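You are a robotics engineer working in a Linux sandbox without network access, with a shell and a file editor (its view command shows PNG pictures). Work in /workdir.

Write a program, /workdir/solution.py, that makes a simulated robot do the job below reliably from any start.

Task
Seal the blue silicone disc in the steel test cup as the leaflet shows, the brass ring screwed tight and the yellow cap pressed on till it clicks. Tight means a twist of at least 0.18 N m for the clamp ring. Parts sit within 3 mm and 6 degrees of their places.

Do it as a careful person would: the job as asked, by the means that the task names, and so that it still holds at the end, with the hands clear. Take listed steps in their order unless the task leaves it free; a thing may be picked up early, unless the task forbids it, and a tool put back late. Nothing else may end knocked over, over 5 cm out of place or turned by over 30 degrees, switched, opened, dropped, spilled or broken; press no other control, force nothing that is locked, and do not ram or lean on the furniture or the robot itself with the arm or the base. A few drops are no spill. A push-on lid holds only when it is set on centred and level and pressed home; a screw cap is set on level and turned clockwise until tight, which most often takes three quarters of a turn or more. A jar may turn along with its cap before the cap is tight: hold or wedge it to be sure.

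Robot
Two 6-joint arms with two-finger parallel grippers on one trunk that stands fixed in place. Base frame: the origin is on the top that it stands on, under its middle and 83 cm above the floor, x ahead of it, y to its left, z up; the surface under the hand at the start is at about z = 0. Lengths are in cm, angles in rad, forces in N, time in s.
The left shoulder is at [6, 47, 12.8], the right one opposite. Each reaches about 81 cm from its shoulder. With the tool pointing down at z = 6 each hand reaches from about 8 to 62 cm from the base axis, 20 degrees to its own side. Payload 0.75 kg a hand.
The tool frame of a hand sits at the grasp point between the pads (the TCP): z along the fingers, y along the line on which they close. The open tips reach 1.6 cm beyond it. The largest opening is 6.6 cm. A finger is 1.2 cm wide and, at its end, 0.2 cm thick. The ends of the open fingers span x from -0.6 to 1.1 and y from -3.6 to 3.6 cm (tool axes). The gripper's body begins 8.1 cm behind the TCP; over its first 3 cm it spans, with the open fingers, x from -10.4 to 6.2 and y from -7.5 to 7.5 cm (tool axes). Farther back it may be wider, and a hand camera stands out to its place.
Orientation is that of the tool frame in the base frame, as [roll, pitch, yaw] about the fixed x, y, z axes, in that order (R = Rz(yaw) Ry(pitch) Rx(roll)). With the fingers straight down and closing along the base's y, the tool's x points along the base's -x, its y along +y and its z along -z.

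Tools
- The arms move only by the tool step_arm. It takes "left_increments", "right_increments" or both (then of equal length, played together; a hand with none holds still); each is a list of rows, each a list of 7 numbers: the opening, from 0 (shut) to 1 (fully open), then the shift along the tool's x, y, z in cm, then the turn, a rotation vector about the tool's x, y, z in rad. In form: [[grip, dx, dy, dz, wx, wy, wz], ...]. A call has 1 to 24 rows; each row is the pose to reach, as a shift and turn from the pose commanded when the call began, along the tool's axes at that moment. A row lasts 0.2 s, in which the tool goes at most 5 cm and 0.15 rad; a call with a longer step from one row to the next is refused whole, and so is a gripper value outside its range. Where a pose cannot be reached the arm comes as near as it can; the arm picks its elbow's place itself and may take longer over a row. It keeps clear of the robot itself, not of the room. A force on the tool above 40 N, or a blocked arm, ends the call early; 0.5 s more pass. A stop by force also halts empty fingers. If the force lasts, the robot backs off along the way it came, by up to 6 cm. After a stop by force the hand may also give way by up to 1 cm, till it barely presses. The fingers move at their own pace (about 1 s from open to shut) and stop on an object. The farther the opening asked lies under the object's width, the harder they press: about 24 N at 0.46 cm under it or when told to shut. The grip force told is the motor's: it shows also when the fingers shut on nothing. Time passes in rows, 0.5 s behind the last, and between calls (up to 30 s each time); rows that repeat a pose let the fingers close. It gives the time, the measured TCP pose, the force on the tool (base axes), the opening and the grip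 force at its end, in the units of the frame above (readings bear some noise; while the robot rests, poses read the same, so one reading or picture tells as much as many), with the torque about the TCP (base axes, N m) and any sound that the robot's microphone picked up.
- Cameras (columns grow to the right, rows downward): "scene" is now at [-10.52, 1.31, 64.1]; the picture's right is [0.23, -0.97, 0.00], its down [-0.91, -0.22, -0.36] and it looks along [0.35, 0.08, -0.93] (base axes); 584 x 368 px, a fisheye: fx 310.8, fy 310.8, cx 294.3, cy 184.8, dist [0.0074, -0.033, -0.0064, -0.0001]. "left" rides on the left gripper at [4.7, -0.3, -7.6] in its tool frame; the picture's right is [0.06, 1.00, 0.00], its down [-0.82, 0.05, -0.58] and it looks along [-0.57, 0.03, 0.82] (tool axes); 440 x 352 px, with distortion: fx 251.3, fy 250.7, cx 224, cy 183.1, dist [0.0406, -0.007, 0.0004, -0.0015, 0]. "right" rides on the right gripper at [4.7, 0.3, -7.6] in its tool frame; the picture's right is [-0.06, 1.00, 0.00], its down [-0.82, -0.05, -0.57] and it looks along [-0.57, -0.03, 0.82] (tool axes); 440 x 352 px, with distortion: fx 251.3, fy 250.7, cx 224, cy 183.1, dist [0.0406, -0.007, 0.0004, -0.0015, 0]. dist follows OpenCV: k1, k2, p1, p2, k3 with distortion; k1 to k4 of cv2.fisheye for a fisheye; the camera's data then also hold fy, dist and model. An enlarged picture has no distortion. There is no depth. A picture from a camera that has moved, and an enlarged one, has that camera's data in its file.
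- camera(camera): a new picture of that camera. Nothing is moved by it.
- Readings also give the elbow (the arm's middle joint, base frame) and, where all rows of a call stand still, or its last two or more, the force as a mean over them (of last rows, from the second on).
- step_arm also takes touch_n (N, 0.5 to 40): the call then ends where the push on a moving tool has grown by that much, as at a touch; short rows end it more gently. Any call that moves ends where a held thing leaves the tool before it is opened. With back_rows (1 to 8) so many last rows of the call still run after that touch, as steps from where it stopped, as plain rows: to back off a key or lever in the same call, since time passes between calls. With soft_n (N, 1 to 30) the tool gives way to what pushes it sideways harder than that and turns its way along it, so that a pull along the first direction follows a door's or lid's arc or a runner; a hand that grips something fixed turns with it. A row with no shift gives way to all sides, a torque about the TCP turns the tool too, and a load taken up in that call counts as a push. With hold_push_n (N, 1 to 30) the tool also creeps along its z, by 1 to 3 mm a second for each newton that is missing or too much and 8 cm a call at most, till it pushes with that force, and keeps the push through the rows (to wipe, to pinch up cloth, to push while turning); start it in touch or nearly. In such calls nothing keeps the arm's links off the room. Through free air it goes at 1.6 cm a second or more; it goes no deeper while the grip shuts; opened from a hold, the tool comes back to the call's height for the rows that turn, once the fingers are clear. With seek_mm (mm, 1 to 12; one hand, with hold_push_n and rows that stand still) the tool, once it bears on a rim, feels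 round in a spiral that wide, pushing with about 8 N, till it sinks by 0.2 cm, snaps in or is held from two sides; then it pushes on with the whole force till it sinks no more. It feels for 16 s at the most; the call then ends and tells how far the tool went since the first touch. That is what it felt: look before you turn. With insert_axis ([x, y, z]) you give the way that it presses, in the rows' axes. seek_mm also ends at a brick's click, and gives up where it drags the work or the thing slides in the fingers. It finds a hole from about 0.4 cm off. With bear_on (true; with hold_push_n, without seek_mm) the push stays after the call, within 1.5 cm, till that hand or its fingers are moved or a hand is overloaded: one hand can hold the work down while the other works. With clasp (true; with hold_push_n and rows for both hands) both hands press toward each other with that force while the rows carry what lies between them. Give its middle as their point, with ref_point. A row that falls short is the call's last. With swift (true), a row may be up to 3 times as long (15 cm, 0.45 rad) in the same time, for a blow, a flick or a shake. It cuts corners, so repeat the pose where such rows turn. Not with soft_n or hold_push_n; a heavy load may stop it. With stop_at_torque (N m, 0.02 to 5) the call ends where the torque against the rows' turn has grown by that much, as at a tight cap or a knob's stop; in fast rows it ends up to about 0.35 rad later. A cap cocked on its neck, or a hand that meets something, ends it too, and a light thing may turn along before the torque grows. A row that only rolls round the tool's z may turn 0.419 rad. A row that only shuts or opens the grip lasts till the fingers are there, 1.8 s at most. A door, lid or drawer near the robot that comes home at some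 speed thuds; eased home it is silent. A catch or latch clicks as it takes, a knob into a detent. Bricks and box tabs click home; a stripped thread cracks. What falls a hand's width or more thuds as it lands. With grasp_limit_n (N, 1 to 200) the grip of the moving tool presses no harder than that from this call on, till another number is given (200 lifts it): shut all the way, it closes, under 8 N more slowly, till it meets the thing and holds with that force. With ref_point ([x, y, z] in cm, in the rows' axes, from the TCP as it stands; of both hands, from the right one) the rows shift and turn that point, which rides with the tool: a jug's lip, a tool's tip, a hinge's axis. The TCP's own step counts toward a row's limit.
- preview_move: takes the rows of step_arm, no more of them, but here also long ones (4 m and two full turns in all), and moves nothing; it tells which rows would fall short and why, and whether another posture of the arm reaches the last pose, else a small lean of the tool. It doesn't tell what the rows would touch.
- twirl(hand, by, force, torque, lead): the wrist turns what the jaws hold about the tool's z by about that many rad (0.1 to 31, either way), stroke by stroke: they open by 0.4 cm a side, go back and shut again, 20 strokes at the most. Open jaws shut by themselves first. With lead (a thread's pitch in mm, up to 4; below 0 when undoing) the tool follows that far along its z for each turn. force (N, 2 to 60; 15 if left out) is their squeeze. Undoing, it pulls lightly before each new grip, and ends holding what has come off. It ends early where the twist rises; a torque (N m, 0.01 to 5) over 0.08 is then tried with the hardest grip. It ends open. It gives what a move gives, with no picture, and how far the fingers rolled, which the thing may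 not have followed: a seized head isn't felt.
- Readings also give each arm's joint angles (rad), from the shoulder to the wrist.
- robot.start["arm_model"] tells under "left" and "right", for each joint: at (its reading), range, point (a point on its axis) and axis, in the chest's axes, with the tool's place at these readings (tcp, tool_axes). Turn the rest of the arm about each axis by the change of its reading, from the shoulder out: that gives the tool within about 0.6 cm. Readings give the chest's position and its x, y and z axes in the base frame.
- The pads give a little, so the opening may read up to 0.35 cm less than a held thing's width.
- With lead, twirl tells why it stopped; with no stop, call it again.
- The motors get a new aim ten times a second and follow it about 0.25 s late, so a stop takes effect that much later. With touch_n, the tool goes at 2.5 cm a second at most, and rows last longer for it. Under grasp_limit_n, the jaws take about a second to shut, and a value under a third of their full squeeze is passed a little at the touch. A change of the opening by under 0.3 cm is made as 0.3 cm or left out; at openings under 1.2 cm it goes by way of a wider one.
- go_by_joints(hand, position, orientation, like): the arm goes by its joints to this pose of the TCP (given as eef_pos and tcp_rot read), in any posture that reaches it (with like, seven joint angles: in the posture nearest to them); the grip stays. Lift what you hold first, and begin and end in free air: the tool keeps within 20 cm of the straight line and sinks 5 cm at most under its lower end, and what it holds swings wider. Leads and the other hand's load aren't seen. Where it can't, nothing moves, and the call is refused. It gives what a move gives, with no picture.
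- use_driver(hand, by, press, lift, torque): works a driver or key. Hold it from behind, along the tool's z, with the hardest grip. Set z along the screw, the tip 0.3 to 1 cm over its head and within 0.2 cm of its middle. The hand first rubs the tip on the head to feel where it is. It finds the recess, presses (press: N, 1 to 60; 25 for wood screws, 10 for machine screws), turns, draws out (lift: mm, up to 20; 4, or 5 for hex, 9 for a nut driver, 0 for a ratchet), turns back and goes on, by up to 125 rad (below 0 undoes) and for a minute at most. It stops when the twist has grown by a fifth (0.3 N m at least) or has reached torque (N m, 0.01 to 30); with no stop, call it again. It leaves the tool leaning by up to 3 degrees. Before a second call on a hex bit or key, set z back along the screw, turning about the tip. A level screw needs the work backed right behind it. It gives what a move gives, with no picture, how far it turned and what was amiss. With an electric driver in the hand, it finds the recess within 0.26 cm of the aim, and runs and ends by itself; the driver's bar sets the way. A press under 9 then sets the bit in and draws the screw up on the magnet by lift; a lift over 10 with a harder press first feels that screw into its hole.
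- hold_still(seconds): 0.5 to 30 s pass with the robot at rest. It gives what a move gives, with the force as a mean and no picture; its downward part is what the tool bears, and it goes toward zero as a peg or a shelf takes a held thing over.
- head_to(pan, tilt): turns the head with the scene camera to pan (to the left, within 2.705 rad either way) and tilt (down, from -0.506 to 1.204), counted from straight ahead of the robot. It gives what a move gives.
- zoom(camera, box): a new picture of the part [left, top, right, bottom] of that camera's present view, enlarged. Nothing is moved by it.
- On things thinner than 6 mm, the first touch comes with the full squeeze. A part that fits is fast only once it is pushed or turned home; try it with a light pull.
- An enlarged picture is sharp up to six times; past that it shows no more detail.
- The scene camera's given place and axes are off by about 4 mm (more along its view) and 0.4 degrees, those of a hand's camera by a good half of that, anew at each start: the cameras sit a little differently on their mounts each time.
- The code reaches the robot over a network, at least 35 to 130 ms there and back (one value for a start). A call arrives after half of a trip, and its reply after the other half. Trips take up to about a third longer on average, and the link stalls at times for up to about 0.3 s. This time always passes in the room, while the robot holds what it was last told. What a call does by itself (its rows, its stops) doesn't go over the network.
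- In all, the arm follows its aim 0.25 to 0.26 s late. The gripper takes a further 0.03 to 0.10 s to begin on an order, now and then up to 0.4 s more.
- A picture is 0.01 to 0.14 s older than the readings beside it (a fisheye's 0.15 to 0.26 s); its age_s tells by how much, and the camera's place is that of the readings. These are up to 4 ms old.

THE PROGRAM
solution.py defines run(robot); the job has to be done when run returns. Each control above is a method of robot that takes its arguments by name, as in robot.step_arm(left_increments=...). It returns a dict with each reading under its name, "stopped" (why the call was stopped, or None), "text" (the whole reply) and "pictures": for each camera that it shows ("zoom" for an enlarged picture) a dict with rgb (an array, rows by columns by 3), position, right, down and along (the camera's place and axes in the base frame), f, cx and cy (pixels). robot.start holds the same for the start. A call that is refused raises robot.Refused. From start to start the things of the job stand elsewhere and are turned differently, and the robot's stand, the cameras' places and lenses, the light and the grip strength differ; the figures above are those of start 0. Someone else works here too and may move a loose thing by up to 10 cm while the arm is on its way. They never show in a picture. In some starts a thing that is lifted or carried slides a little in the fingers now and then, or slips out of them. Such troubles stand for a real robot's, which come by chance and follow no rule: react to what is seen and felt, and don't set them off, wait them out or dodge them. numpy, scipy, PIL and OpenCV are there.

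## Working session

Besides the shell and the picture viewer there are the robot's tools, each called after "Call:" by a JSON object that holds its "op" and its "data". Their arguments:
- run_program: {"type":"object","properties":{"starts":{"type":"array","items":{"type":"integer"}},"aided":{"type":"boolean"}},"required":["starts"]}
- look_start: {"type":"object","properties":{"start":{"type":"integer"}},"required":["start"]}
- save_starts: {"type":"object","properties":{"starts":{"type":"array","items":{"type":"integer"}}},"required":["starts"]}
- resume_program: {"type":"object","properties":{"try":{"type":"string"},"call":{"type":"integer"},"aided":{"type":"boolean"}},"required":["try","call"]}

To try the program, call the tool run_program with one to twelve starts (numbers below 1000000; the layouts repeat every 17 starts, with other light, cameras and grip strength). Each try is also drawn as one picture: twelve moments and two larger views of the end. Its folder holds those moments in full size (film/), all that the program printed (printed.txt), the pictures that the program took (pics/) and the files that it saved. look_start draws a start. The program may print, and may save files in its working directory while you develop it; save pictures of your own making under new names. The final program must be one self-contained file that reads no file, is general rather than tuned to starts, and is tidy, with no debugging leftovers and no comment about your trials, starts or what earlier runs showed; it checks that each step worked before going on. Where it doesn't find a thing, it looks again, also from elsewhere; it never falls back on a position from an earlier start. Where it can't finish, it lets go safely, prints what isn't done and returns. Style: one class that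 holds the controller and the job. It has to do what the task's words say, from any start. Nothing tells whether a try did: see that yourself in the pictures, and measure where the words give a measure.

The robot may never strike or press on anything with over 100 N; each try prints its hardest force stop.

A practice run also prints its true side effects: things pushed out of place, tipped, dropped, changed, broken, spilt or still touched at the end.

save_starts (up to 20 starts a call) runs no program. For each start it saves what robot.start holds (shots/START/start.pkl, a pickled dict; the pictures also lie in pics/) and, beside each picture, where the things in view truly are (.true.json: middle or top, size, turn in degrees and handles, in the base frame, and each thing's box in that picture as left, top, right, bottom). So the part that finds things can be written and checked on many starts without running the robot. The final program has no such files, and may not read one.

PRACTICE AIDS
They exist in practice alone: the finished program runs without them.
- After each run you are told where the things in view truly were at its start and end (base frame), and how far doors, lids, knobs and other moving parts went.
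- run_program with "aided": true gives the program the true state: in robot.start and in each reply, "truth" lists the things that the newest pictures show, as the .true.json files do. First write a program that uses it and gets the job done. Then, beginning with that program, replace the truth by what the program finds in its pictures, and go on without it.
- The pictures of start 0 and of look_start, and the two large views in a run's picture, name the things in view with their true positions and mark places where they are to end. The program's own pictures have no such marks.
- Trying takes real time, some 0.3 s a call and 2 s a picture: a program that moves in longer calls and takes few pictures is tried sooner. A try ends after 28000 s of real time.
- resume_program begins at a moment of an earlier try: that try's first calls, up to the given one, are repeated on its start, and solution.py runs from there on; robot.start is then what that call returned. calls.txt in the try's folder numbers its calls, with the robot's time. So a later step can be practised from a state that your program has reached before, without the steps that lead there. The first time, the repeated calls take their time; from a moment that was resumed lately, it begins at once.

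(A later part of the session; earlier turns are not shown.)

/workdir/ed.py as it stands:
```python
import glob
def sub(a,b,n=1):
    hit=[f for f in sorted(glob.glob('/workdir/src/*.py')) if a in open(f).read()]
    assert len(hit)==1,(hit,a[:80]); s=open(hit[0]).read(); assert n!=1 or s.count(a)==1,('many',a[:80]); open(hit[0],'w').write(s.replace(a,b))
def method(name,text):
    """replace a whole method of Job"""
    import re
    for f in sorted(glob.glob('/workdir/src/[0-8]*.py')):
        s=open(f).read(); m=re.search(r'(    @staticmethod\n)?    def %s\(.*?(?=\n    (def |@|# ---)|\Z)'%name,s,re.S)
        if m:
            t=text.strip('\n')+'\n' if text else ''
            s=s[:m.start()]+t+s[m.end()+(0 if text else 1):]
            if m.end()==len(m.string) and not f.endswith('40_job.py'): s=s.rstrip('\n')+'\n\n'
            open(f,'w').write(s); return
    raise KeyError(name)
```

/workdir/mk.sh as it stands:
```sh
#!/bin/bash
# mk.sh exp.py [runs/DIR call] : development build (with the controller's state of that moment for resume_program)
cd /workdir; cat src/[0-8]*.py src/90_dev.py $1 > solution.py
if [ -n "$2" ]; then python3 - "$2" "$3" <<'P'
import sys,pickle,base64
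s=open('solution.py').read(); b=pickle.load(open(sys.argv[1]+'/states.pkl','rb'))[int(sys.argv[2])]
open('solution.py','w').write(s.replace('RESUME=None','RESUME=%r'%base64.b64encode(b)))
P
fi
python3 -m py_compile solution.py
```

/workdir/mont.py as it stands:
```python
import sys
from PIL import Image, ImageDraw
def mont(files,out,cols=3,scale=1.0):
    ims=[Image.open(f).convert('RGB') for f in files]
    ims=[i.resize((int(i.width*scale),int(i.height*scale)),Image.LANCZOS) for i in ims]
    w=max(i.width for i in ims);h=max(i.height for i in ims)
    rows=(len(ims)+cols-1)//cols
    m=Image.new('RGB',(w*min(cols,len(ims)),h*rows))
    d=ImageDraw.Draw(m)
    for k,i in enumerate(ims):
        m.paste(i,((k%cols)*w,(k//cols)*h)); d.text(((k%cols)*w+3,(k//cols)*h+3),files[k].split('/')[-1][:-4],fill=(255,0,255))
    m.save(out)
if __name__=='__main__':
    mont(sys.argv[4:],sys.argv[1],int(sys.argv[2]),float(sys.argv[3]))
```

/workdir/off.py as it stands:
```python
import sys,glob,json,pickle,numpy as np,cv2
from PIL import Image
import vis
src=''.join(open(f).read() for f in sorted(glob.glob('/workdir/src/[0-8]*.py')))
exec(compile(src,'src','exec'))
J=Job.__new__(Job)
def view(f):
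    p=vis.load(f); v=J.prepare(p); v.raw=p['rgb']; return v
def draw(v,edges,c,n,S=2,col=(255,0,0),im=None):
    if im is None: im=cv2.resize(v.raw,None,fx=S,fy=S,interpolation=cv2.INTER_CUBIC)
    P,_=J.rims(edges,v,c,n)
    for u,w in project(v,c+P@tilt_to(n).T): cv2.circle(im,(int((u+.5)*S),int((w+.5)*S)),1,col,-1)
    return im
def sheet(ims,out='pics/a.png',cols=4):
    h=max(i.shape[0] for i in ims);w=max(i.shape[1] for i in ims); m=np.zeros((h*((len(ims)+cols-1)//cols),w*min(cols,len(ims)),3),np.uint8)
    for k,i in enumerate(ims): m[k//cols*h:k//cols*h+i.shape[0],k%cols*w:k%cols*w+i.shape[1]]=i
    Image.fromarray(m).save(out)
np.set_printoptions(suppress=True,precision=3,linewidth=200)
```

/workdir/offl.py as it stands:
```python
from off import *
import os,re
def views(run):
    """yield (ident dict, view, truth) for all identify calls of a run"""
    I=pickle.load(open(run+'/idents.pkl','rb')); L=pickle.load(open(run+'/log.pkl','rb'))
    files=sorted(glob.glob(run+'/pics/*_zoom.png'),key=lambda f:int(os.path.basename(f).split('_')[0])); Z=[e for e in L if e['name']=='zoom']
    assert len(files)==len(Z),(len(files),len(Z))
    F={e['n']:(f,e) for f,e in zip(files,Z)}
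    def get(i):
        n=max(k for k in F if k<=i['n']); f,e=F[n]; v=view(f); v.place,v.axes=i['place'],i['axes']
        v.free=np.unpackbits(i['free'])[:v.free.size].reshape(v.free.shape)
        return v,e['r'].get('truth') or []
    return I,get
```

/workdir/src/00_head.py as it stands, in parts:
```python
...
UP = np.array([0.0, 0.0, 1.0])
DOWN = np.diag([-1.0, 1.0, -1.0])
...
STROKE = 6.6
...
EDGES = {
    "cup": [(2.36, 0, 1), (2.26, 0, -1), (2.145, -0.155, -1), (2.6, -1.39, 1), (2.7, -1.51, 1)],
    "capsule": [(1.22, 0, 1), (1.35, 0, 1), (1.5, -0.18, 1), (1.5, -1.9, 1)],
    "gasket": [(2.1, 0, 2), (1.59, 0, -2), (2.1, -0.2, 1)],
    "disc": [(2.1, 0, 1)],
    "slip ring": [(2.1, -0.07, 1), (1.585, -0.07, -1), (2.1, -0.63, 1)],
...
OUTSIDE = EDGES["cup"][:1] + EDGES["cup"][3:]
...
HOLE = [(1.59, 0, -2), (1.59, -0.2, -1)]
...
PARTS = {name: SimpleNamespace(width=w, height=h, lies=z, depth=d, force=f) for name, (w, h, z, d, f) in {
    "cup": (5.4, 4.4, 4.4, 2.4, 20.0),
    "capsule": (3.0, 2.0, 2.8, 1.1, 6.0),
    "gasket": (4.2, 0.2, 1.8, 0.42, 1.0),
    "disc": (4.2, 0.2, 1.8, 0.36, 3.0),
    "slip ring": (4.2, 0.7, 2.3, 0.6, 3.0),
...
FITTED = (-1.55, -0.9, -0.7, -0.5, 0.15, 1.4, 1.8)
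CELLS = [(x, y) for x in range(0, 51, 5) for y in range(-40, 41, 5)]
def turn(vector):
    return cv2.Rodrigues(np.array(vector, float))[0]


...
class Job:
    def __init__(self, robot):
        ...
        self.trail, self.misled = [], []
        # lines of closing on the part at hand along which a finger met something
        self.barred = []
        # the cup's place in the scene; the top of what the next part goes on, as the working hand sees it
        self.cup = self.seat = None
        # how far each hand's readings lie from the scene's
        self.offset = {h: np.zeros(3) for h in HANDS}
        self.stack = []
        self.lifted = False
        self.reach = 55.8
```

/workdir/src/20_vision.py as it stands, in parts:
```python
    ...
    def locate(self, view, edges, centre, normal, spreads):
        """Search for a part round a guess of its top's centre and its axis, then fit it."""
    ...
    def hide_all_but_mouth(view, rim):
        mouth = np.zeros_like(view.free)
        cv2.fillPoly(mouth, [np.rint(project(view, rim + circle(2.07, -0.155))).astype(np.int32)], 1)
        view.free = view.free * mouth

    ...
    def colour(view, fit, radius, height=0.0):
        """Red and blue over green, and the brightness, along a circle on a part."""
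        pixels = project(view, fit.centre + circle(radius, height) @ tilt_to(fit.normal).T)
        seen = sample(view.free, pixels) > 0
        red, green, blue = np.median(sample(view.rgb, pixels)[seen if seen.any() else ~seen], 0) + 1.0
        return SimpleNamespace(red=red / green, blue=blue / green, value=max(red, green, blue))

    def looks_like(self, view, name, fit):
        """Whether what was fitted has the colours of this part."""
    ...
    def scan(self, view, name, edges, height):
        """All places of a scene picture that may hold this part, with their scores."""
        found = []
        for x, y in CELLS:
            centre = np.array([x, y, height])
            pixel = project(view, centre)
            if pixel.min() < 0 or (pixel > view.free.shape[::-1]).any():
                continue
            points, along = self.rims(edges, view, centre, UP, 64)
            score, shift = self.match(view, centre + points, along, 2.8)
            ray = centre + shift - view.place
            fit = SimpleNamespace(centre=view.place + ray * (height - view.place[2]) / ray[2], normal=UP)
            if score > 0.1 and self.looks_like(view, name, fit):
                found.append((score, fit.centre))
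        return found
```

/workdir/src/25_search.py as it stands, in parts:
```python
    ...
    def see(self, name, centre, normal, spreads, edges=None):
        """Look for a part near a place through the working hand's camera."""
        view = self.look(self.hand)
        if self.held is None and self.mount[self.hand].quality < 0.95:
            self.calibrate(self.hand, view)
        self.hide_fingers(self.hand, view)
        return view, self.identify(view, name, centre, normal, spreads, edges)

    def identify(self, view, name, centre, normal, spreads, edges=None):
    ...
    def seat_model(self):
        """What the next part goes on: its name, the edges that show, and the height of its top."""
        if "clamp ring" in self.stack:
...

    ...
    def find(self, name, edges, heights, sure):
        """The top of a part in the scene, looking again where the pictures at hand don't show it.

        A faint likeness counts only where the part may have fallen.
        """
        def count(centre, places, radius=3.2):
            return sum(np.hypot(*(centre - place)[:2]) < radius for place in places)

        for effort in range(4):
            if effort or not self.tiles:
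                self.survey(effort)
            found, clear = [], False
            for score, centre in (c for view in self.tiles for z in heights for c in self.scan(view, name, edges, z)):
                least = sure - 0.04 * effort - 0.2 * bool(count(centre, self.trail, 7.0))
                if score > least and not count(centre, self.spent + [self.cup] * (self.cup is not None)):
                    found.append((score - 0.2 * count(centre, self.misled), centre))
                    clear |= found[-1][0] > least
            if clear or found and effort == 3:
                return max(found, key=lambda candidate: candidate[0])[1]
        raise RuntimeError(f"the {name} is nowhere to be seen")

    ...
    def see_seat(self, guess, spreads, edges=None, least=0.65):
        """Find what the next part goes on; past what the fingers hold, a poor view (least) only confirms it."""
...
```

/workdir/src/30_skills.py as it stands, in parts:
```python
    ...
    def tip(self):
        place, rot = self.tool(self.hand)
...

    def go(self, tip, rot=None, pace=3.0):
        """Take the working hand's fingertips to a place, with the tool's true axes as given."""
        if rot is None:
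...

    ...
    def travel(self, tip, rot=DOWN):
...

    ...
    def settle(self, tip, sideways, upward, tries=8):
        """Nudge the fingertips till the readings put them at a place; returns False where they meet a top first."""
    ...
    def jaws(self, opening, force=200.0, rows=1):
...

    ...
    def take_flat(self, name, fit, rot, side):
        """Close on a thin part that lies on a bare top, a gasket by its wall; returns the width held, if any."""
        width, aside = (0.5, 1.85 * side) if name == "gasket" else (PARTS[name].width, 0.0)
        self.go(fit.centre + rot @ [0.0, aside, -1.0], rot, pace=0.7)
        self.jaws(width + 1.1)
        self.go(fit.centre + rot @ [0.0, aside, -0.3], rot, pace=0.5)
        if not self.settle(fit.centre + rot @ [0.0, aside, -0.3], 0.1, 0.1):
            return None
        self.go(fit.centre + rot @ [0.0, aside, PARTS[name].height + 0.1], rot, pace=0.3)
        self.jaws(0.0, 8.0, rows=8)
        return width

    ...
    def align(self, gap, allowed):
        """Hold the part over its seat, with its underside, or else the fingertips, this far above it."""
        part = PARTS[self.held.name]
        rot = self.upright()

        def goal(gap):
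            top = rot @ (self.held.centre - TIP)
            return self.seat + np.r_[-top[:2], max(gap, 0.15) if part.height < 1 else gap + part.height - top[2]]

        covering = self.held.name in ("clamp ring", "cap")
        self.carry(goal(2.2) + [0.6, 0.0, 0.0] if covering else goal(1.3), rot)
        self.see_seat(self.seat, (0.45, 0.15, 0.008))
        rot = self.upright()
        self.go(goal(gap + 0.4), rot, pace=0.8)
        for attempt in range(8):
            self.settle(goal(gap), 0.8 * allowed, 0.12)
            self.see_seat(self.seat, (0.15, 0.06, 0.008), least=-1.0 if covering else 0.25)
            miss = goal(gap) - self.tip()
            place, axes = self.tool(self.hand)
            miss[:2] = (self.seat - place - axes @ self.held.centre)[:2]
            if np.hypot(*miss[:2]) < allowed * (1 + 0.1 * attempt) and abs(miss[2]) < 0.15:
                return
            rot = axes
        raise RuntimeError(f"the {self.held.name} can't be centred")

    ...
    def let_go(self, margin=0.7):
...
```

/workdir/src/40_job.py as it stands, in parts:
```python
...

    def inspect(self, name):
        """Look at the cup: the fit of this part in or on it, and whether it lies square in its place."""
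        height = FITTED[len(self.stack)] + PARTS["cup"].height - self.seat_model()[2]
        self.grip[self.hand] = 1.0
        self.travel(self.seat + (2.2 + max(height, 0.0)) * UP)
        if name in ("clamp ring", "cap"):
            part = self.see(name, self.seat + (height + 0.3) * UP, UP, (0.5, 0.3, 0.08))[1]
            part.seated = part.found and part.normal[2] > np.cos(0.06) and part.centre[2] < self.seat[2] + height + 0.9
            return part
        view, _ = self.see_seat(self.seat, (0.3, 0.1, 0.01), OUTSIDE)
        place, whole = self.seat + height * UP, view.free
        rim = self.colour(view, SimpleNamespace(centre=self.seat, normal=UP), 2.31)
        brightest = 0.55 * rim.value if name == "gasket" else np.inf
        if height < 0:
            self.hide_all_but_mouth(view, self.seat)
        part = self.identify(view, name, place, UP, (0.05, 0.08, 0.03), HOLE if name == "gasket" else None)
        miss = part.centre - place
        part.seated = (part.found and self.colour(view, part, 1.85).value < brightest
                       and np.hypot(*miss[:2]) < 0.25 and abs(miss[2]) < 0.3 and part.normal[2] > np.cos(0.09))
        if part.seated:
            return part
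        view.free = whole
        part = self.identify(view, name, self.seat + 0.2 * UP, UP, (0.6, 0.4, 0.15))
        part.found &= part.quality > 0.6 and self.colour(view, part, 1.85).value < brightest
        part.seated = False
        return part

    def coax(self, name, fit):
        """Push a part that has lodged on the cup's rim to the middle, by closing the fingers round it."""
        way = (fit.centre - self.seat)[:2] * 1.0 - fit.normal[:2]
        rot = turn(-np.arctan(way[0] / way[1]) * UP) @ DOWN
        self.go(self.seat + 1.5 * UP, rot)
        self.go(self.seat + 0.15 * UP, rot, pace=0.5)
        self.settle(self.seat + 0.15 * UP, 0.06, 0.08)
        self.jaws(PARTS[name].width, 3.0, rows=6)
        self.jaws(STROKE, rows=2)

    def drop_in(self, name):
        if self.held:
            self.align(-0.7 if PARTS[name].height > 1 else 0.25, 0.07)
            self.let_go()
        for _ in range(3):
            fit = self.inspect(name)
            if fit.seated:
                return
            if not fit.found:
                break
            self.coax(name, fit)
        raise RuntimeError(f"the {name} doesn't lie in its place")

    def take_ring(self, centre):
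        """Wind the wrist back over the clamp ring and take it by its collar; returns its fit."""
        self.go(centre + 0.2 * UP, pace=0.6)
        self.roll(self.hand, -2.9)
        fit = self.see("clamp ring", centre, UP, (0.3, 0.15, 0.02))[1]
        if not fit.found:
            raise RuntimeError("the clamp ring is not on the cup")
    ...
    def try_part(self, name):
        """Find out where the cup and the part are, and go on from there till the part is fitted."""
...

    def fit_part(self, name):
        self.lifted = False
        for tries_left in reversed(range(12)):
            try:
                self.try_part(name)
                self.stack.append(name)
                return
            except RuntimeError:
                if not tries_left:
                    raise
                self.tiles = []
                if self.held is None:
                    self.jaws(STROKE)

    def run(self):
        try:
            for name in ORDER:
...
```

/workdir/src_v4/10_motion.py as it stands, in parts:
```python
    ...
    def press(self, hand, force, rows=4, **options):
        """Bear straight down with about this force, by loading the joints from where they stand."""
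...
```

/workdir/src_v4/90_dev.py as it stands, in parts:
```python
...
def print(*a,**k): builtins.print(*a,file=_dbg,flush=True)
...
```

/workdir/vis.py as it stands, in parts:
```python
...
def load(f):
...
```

View /tmp/m.png

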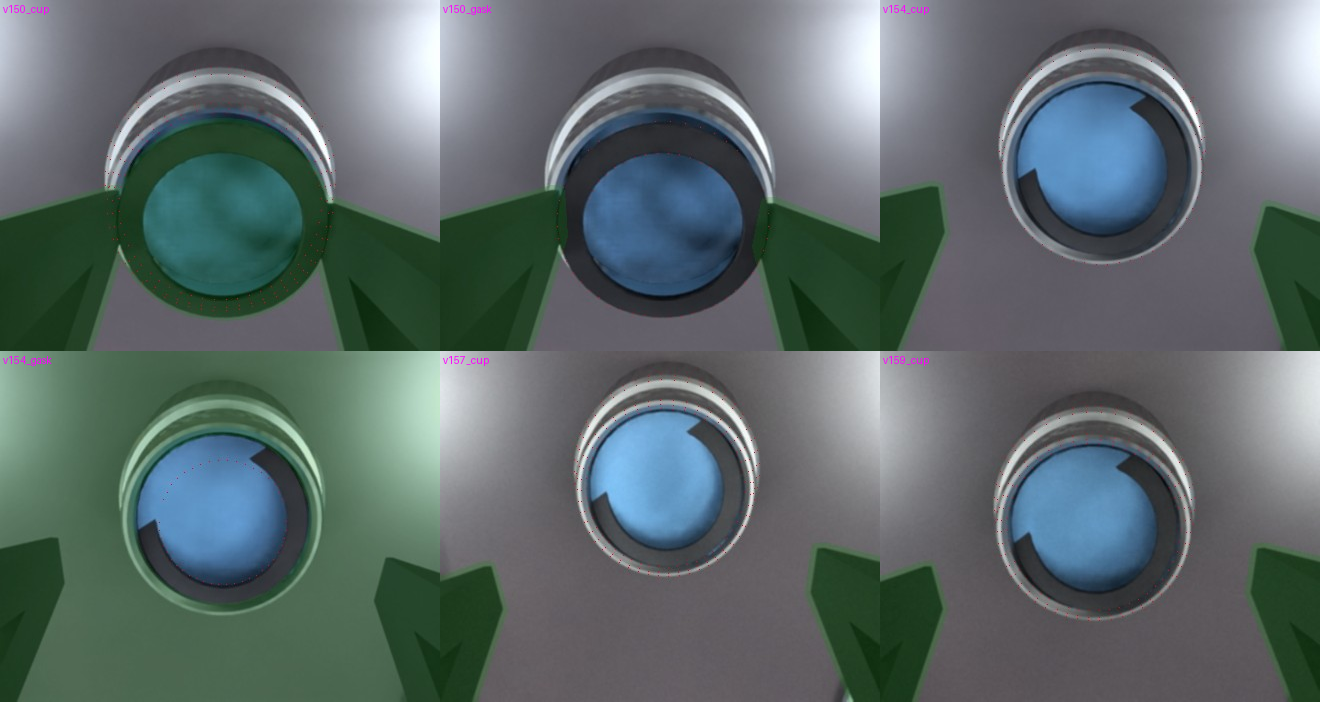

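```bash
cd /workdir && python3 res.py 055_start51 | head -3; python3 - <<'E'
import pickle,numpy as np
L=pickle.load(open('runs/055_start51/log.pkl','rb')); last=None
for e in L[335:440]:
    T=e['r'].get('truth')
    if T:
        s=[(t['name'][:6],t['centre'],t.get('tilt')) for t in T if any(k in t['name'] for k in('cup','gask','disc','slip')) and t['centre'][2]<4.5 and t['centre'][2]>2]
        if s!=last: print(e['n'],s); last=s
E
python3 mont.py /tmp/m.png 3 1 $(ls runs/055_start51/v34[0-9]_*.jpg| tail -3)
```

```text
055_start51 caps:2.0 gask:3.4/3.8 disc:3.6 slip:4.2/4.3 clam:4.6/4.7 cap:5.6/5.7 tw [0.25 0.3 ] n 622
      0 capsule : DROP capsule at [21.58  0.71  5.62] @57
      0 capsule : SETBACK the capsule is not in the fingers @61
335 [('test c', [18.3, -5.3, 2.2], 0), ('flat g', [18.3, -5.3, 3.4], 0), ('silico', [18.4, -5.3, 3.6], 0)]
342 [('test c', [18.3, -5.3, 2.2], 0), ('flat g', [18.3, -5.3, 3.4], 0), ('silico', [18.4, -5.3, 3.6], 0), ('flat g', [18.3, -5.2, 4.1], 9)]
348 [('test c', [18.3, -5.3, 2.2], 0), ('silico', [18.4, -5.3, 3.6], 0), ('flat g', [18.3, -5.2, 4.1], 9)]
355 [('test c', [18.3, -5.3, 2.2], 0), ('silico', [18.4, -5.3, 3.6], 0), ('flat g', [18.3, -5.2, 4.1], 9), ('slip r', [21.8, -14.0, 2.7], 1)]
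360 [('test c', [18.3, -5.3, 2.2], 0), ('silico', [18.4, -5.3, 3.6], 0), ('flat g', [18.3, -5.2, 4.1], 9)]
370 [('test c', [18.3, -5.3, 2.2], 0), ('flat g', [18.3, -5.3, 3.4], 0), ('silico', [18.4, -5.3, 3.6], 0), ('flat g', [18.3, -5.2, 4.1], 9)]
374 [('test c', [18.3, -5.3, 2.2], 0), ('silico', [18.4, -5.3, 3.6], 0), ('flat g', [18.3, -5.2, 4.1], 9)]
386 [('test c', [18.3, -5.3, 2.2], 0), ('silico', [18.4, -5.3, 3.6], 0), ('flat g', [18.3, -5.2, 4.1], 9), ('slip r', [21.8, -14.2, 2.4], 0)]
391 [('test c', [18.3, -5.3, 2.2], 0), ('silico', [18.4, -5.3, 3.6], 0), ('flat g', [18.3, -5.2, 4.1], 9)]
435 [('test c', [18.3, -5.3, 2.2], 0), ('silico', [18.4, -5.3, 3.6], 0)]
```

View /tmp/m.png

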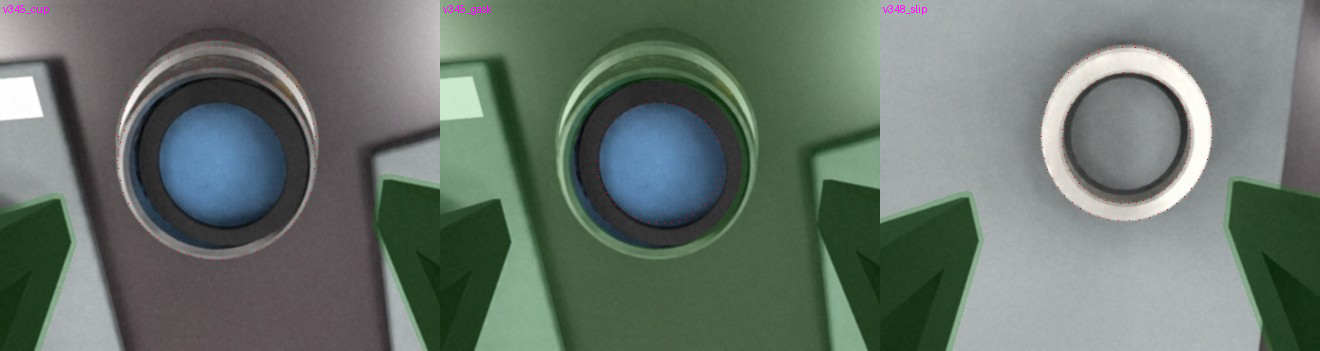

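```bash
cd /workdir && cat > ins.py <<'E'
from offl import *
from multiprocessing import Pool
SP=(0.08,0.12,0.08)
def one(run):
    I,get=views(run); out=[]
    for k,i in enumerate(I):
        if tuple(i['spreads'])==(0.05,0.08,0.03):
            v,T=get(i); name=i['name']; E=i['edges'] or EDGES[name]
            f=J.locate(v,E,i['centre'],UP,SP); g=i['fit']; f.found=f.quality>.45 and J.looks_like(v,name,f)
            seat=I[k-1]['fit'].centre; w=SimpleNamespace(**{**vars(v),'free':np.ones_like(v.free)})
            rim=J.colour(w,SimpleNamespace(centre=seat,normal=UP),2.31); br=.55*rim.value if name=='gasket' else 1e9
            def seated(f,z): m=f.centre-i['centre']; return bool(f.found and J.colour(v,f,1.85).value<br and np.hypot(*m[:2])<.25 and abs(m[2])<z and f.normal[2]>np.cos(.09))
            cup=[t for t in T if 'cup' in t['name']]
            tr=[(t['centre'][2],t.get('tilt')) for t in T if cup and name[:4] in t['name'] and np.hypot(*(np.array(t['centre'])-cup[0]['centre'])[:2])<1]
            out.append((run[5:],i['n'],name,seated(g,.3),seated(f,.35),tr,f.quality,np.degrees(np.arccos(f.normal[2])),(f.centre-i['centre'])[2],np.hypot(*(f.centre-i['centre'])[:2])))
    return out
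with Pool(2) as p: R=sum(p.map(one,[d for r in sys.argv[1:] for d in sorted(glob.glob(f'runs/{r}_start*'))]),[])
for name in('capsule','gasket','disc','slip ring'):
    A=np.array([r[6:] for r in R if r[2]==name and r[3] and r[4]]); print(name,len(A),'of',sum(r[2]==name for r in R),'q tilt dz dxy',np.percentile(A,[0,50,100],axis=0).round(2).T.tolist())
for r in R:
    if r[3]!=r[4]: print(r[:6],np.round(r[6:],2))
E
python3 ins.py 055 057 058
```

```text
capsule 21 of 55 q tilt dz dxy [[0.61, 0.82, 0.9], [0.02, 0.57, 3.98], [-0.06, -0.04, -0.01], [0.02, 0.1, 0.2]]
gasket 43 of 79 q tilt dz dxy [[0.73, 0.9, 1.0], [0.55, 1.23, 2.43], [0.01, 0.04, 0.09], [0.01, 0.04, 0.09]]
disc 22 of 29 q tilt dz dxy [[0.74, 0.91, 1.0], [0.16, 1.53, 3.05], [-0.22, -0.1, -0.05], [0.02, 0.07, 0.11]]
slip ring 19 of 53 q tilt dz dxy [[0.83, 0.89, 0.92], [0.06, 0.29, 0.76], [0.0, 0.03, 0.05], [0.01, 0.03, 0.07]]
('055_start51', 345, 'gasket', True, False, [(3.4, 0), (4.1, 9)]) [0.91 7.35 0.2  0.1 ]
('055_start51', 402, 'slip ring', True, False, [(4.5, 9)]) [0.92 8.87 0.33 0.09]
('058_start81', 154, 'gasket', True, False, [(4.0, 12), (3.4, 0)]) [0.6  7.91 0.13 0.05]
```

```bash
cd /workdir && cp -r src src_v5pre && cat > e1.py <<'E'
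from ed import *
method('inspect','''
    def inspect(self, name):
        """Look at the cup: the fit of this part in or on it, and whether it lies square in its place."""
        height = FITTED[len(self.stack)] + PARTS["cup"].height - self.seat_model()[2]
        self.grip[self.hand] = 1.0
        self.travel(self.seat + (2.2 + max(height, 0.0)) * UP)
        if name in ("clamp ring", "cap"):
            part = self.see(name, self.seat + (height + 0.3) * UP, UP, (0.5, 0.3, 0.08))[1]
            part.seated = part.found and part.normal[2] > np.cos(0.06) and part.centre[2] < self.seat[2] + height + 0.9
            return part
        view, _ = self.see_seat(self.seat, (0.3, 0.1, 0.01), OUTSIDE)
        place, whole = self.seat + height * UP, view.free
        rim = self.colour(view, SimpleNamespace(centre=self.seat, normal=UP), 2.31)
        brightest = 0.55 * rim.value if name == "gasket" else np.inf
        if height < 0:
            self.hide_all_but_mouth(view, self.seat)
        part = self.identify(view, name, place, UP, (0.08, 0.12, 0.08), HOLE if name == "gasket" else None)
        miss = part.centre - place
        part.found &= self.colour(view, part, 1.85).value < brightest
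        part.seated = part.found and np.hypot(*miss[:2]) < 0.3 and abs(miss[2]) < 0.35 and part.normal[2] > np.cos(0.1)
        if part.seated or part.found and part.quality > 0.75:
            return part
        view.free = whole
        part = self.identify(view, name, self.seat + 0.2 * UP, UP, (0.6, 0.4, 0.2))
        part.found &= part.quality > 0.6 and self.colour(view, part, 1.85).value < brightest
        part.seated = False
        return part
''')
method('coax','''
    def coax(self, name, fit):
        """Push a part that has lodged in the cup's mouth down, and one that lies on the rim to the middle."""
        aside = (fit.centre - self.seat)[:2]
        way, inside = aside - fit.normal[:2], np.hypot(*aside) < 0.45
        rot = turn(-np.arctan(way[0] / way[1]) * UP) @ DOWN
        self.grip[self.hand] = (PARTS[name].width - 0.9) / STROKE if inside else 1.0
        self.go(self.seat + 1.5 * UP, rot)
        goal = self.seat + (1.0 if inside else 0.15) * UP
        self.go(goal, rot, pace=0.5)
        self.settle(goal, 0.06, 0.08)
        if inside:
            self.go(self.seat + max(FITTED[len(self.stack)], -0.4) * UP, rot, pace=0.3)
            self.press(self.hand, 0.0, rows=2)
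        else:
            self.jaws(PARTS[name].width, 3.0, rows=6)
            self.jaws(STROKE, rows=2)
        self.go(self.seat + 1.5 * UP, rot, pace=1.0)
''')
method('drop_in','''
    def drop_in(self, name):
        """Let the capsule go inside its bore, and the flat parts just over the cup's mouth."""
        if self.held and name == "capsule":
            self.align(-0.7, 0.06)
            self.go(self.tip() - 0.8 * UP, pace=0.3)
            self.let_go(0.3)
            self.go(self.tip() + 1.2 * UP, pace=0.6)
        elif self.held:
            self.align(0.17, 0.045)
            self.let_go()
        fit = self.inspect(name)
        if fit.found and not fit.seated:
            self.tries -= 2
            self.coax(name, fit)
            fit = self.inspect(name)
        if not fit.seated:
            raise RuntimeError(f"the {name} doesn't lie in its place")
''')
method('fit_part','''
    def fit_part(self, name):
        self.lifted, self.tries = False, 12
        while True:
            try:
                self.try_part(name)
                self.stack.append(name)
                return
            except RuntimeError:
                self.tries -= 1
                if self.tries <= 0:
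                    raise
                self.tiles = []
                if self.held is None:
                    self.jaws(STROKE)
''')
sub('''        self.lifted = False
        self.reach''','''        self.lifted, self.tries = False, 0
        self.reach''')
sub('''self.seat + np.r_[-top[:2], max(gap, 0.15) if part.height < 1 else gap + part.height - top[2]]''','''self.seat + np.r_[-top[:2], gap if part.height < 1 else gap + part.height - top[2]]''')
sub('''self.settle(goal(gap), 0.8 * allowed, 0.12)''','''self.settle(goal(gap), 0.8 * allowed, 0.09)''')
sub('''allowed * (1 + 0.1 * attempt) and abs(miss[2]) < 0.15:''','''allowed * (1 + 0.15 * attempt) and abs(miss[2]) < 0.11 + 0.01 * attempt:''')
sub('"disc": (4.2, 0.2, 1.8, 0.36, 3.0)','"disc": (4.2, 0.2, 1.8, 0.32, 3.0)')
sub('PARTS[name].height + 0.1], rot, pace=0.3)','PARTS[name].height + 0.2], rot, pace=0.3)')
sub('''        found = []
        for x, y in CELLS:''','''        found = []
        brightest = 1.28 * np.percentile(view.rgb.max(2), 10) if name == "gasket" else np.inf
        for x, y in CELLS:''')
sub('''if score > 0.1 and self.looks_like(view, name, fit):''','''if score > 0.1 and self.looks_like(view, name, fit) and self.colour(view, fit, 1.85).value < brightest:''')
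sub('0.2 * bool(count(centre, self.trail, 7.0))','0.25 * bool(count(centre, self.trail, 7.0))')
E
python3 e1.py && ./mk.sh none.py && cat none.py
```

```text
(no output)
```

```bash
cd /workdir && python3 -c "
from ed import *
sub('self.let_go(0.3)','self.let_go(0.36)')" && ./mk.sh none.py
```

```text
(no output)
```

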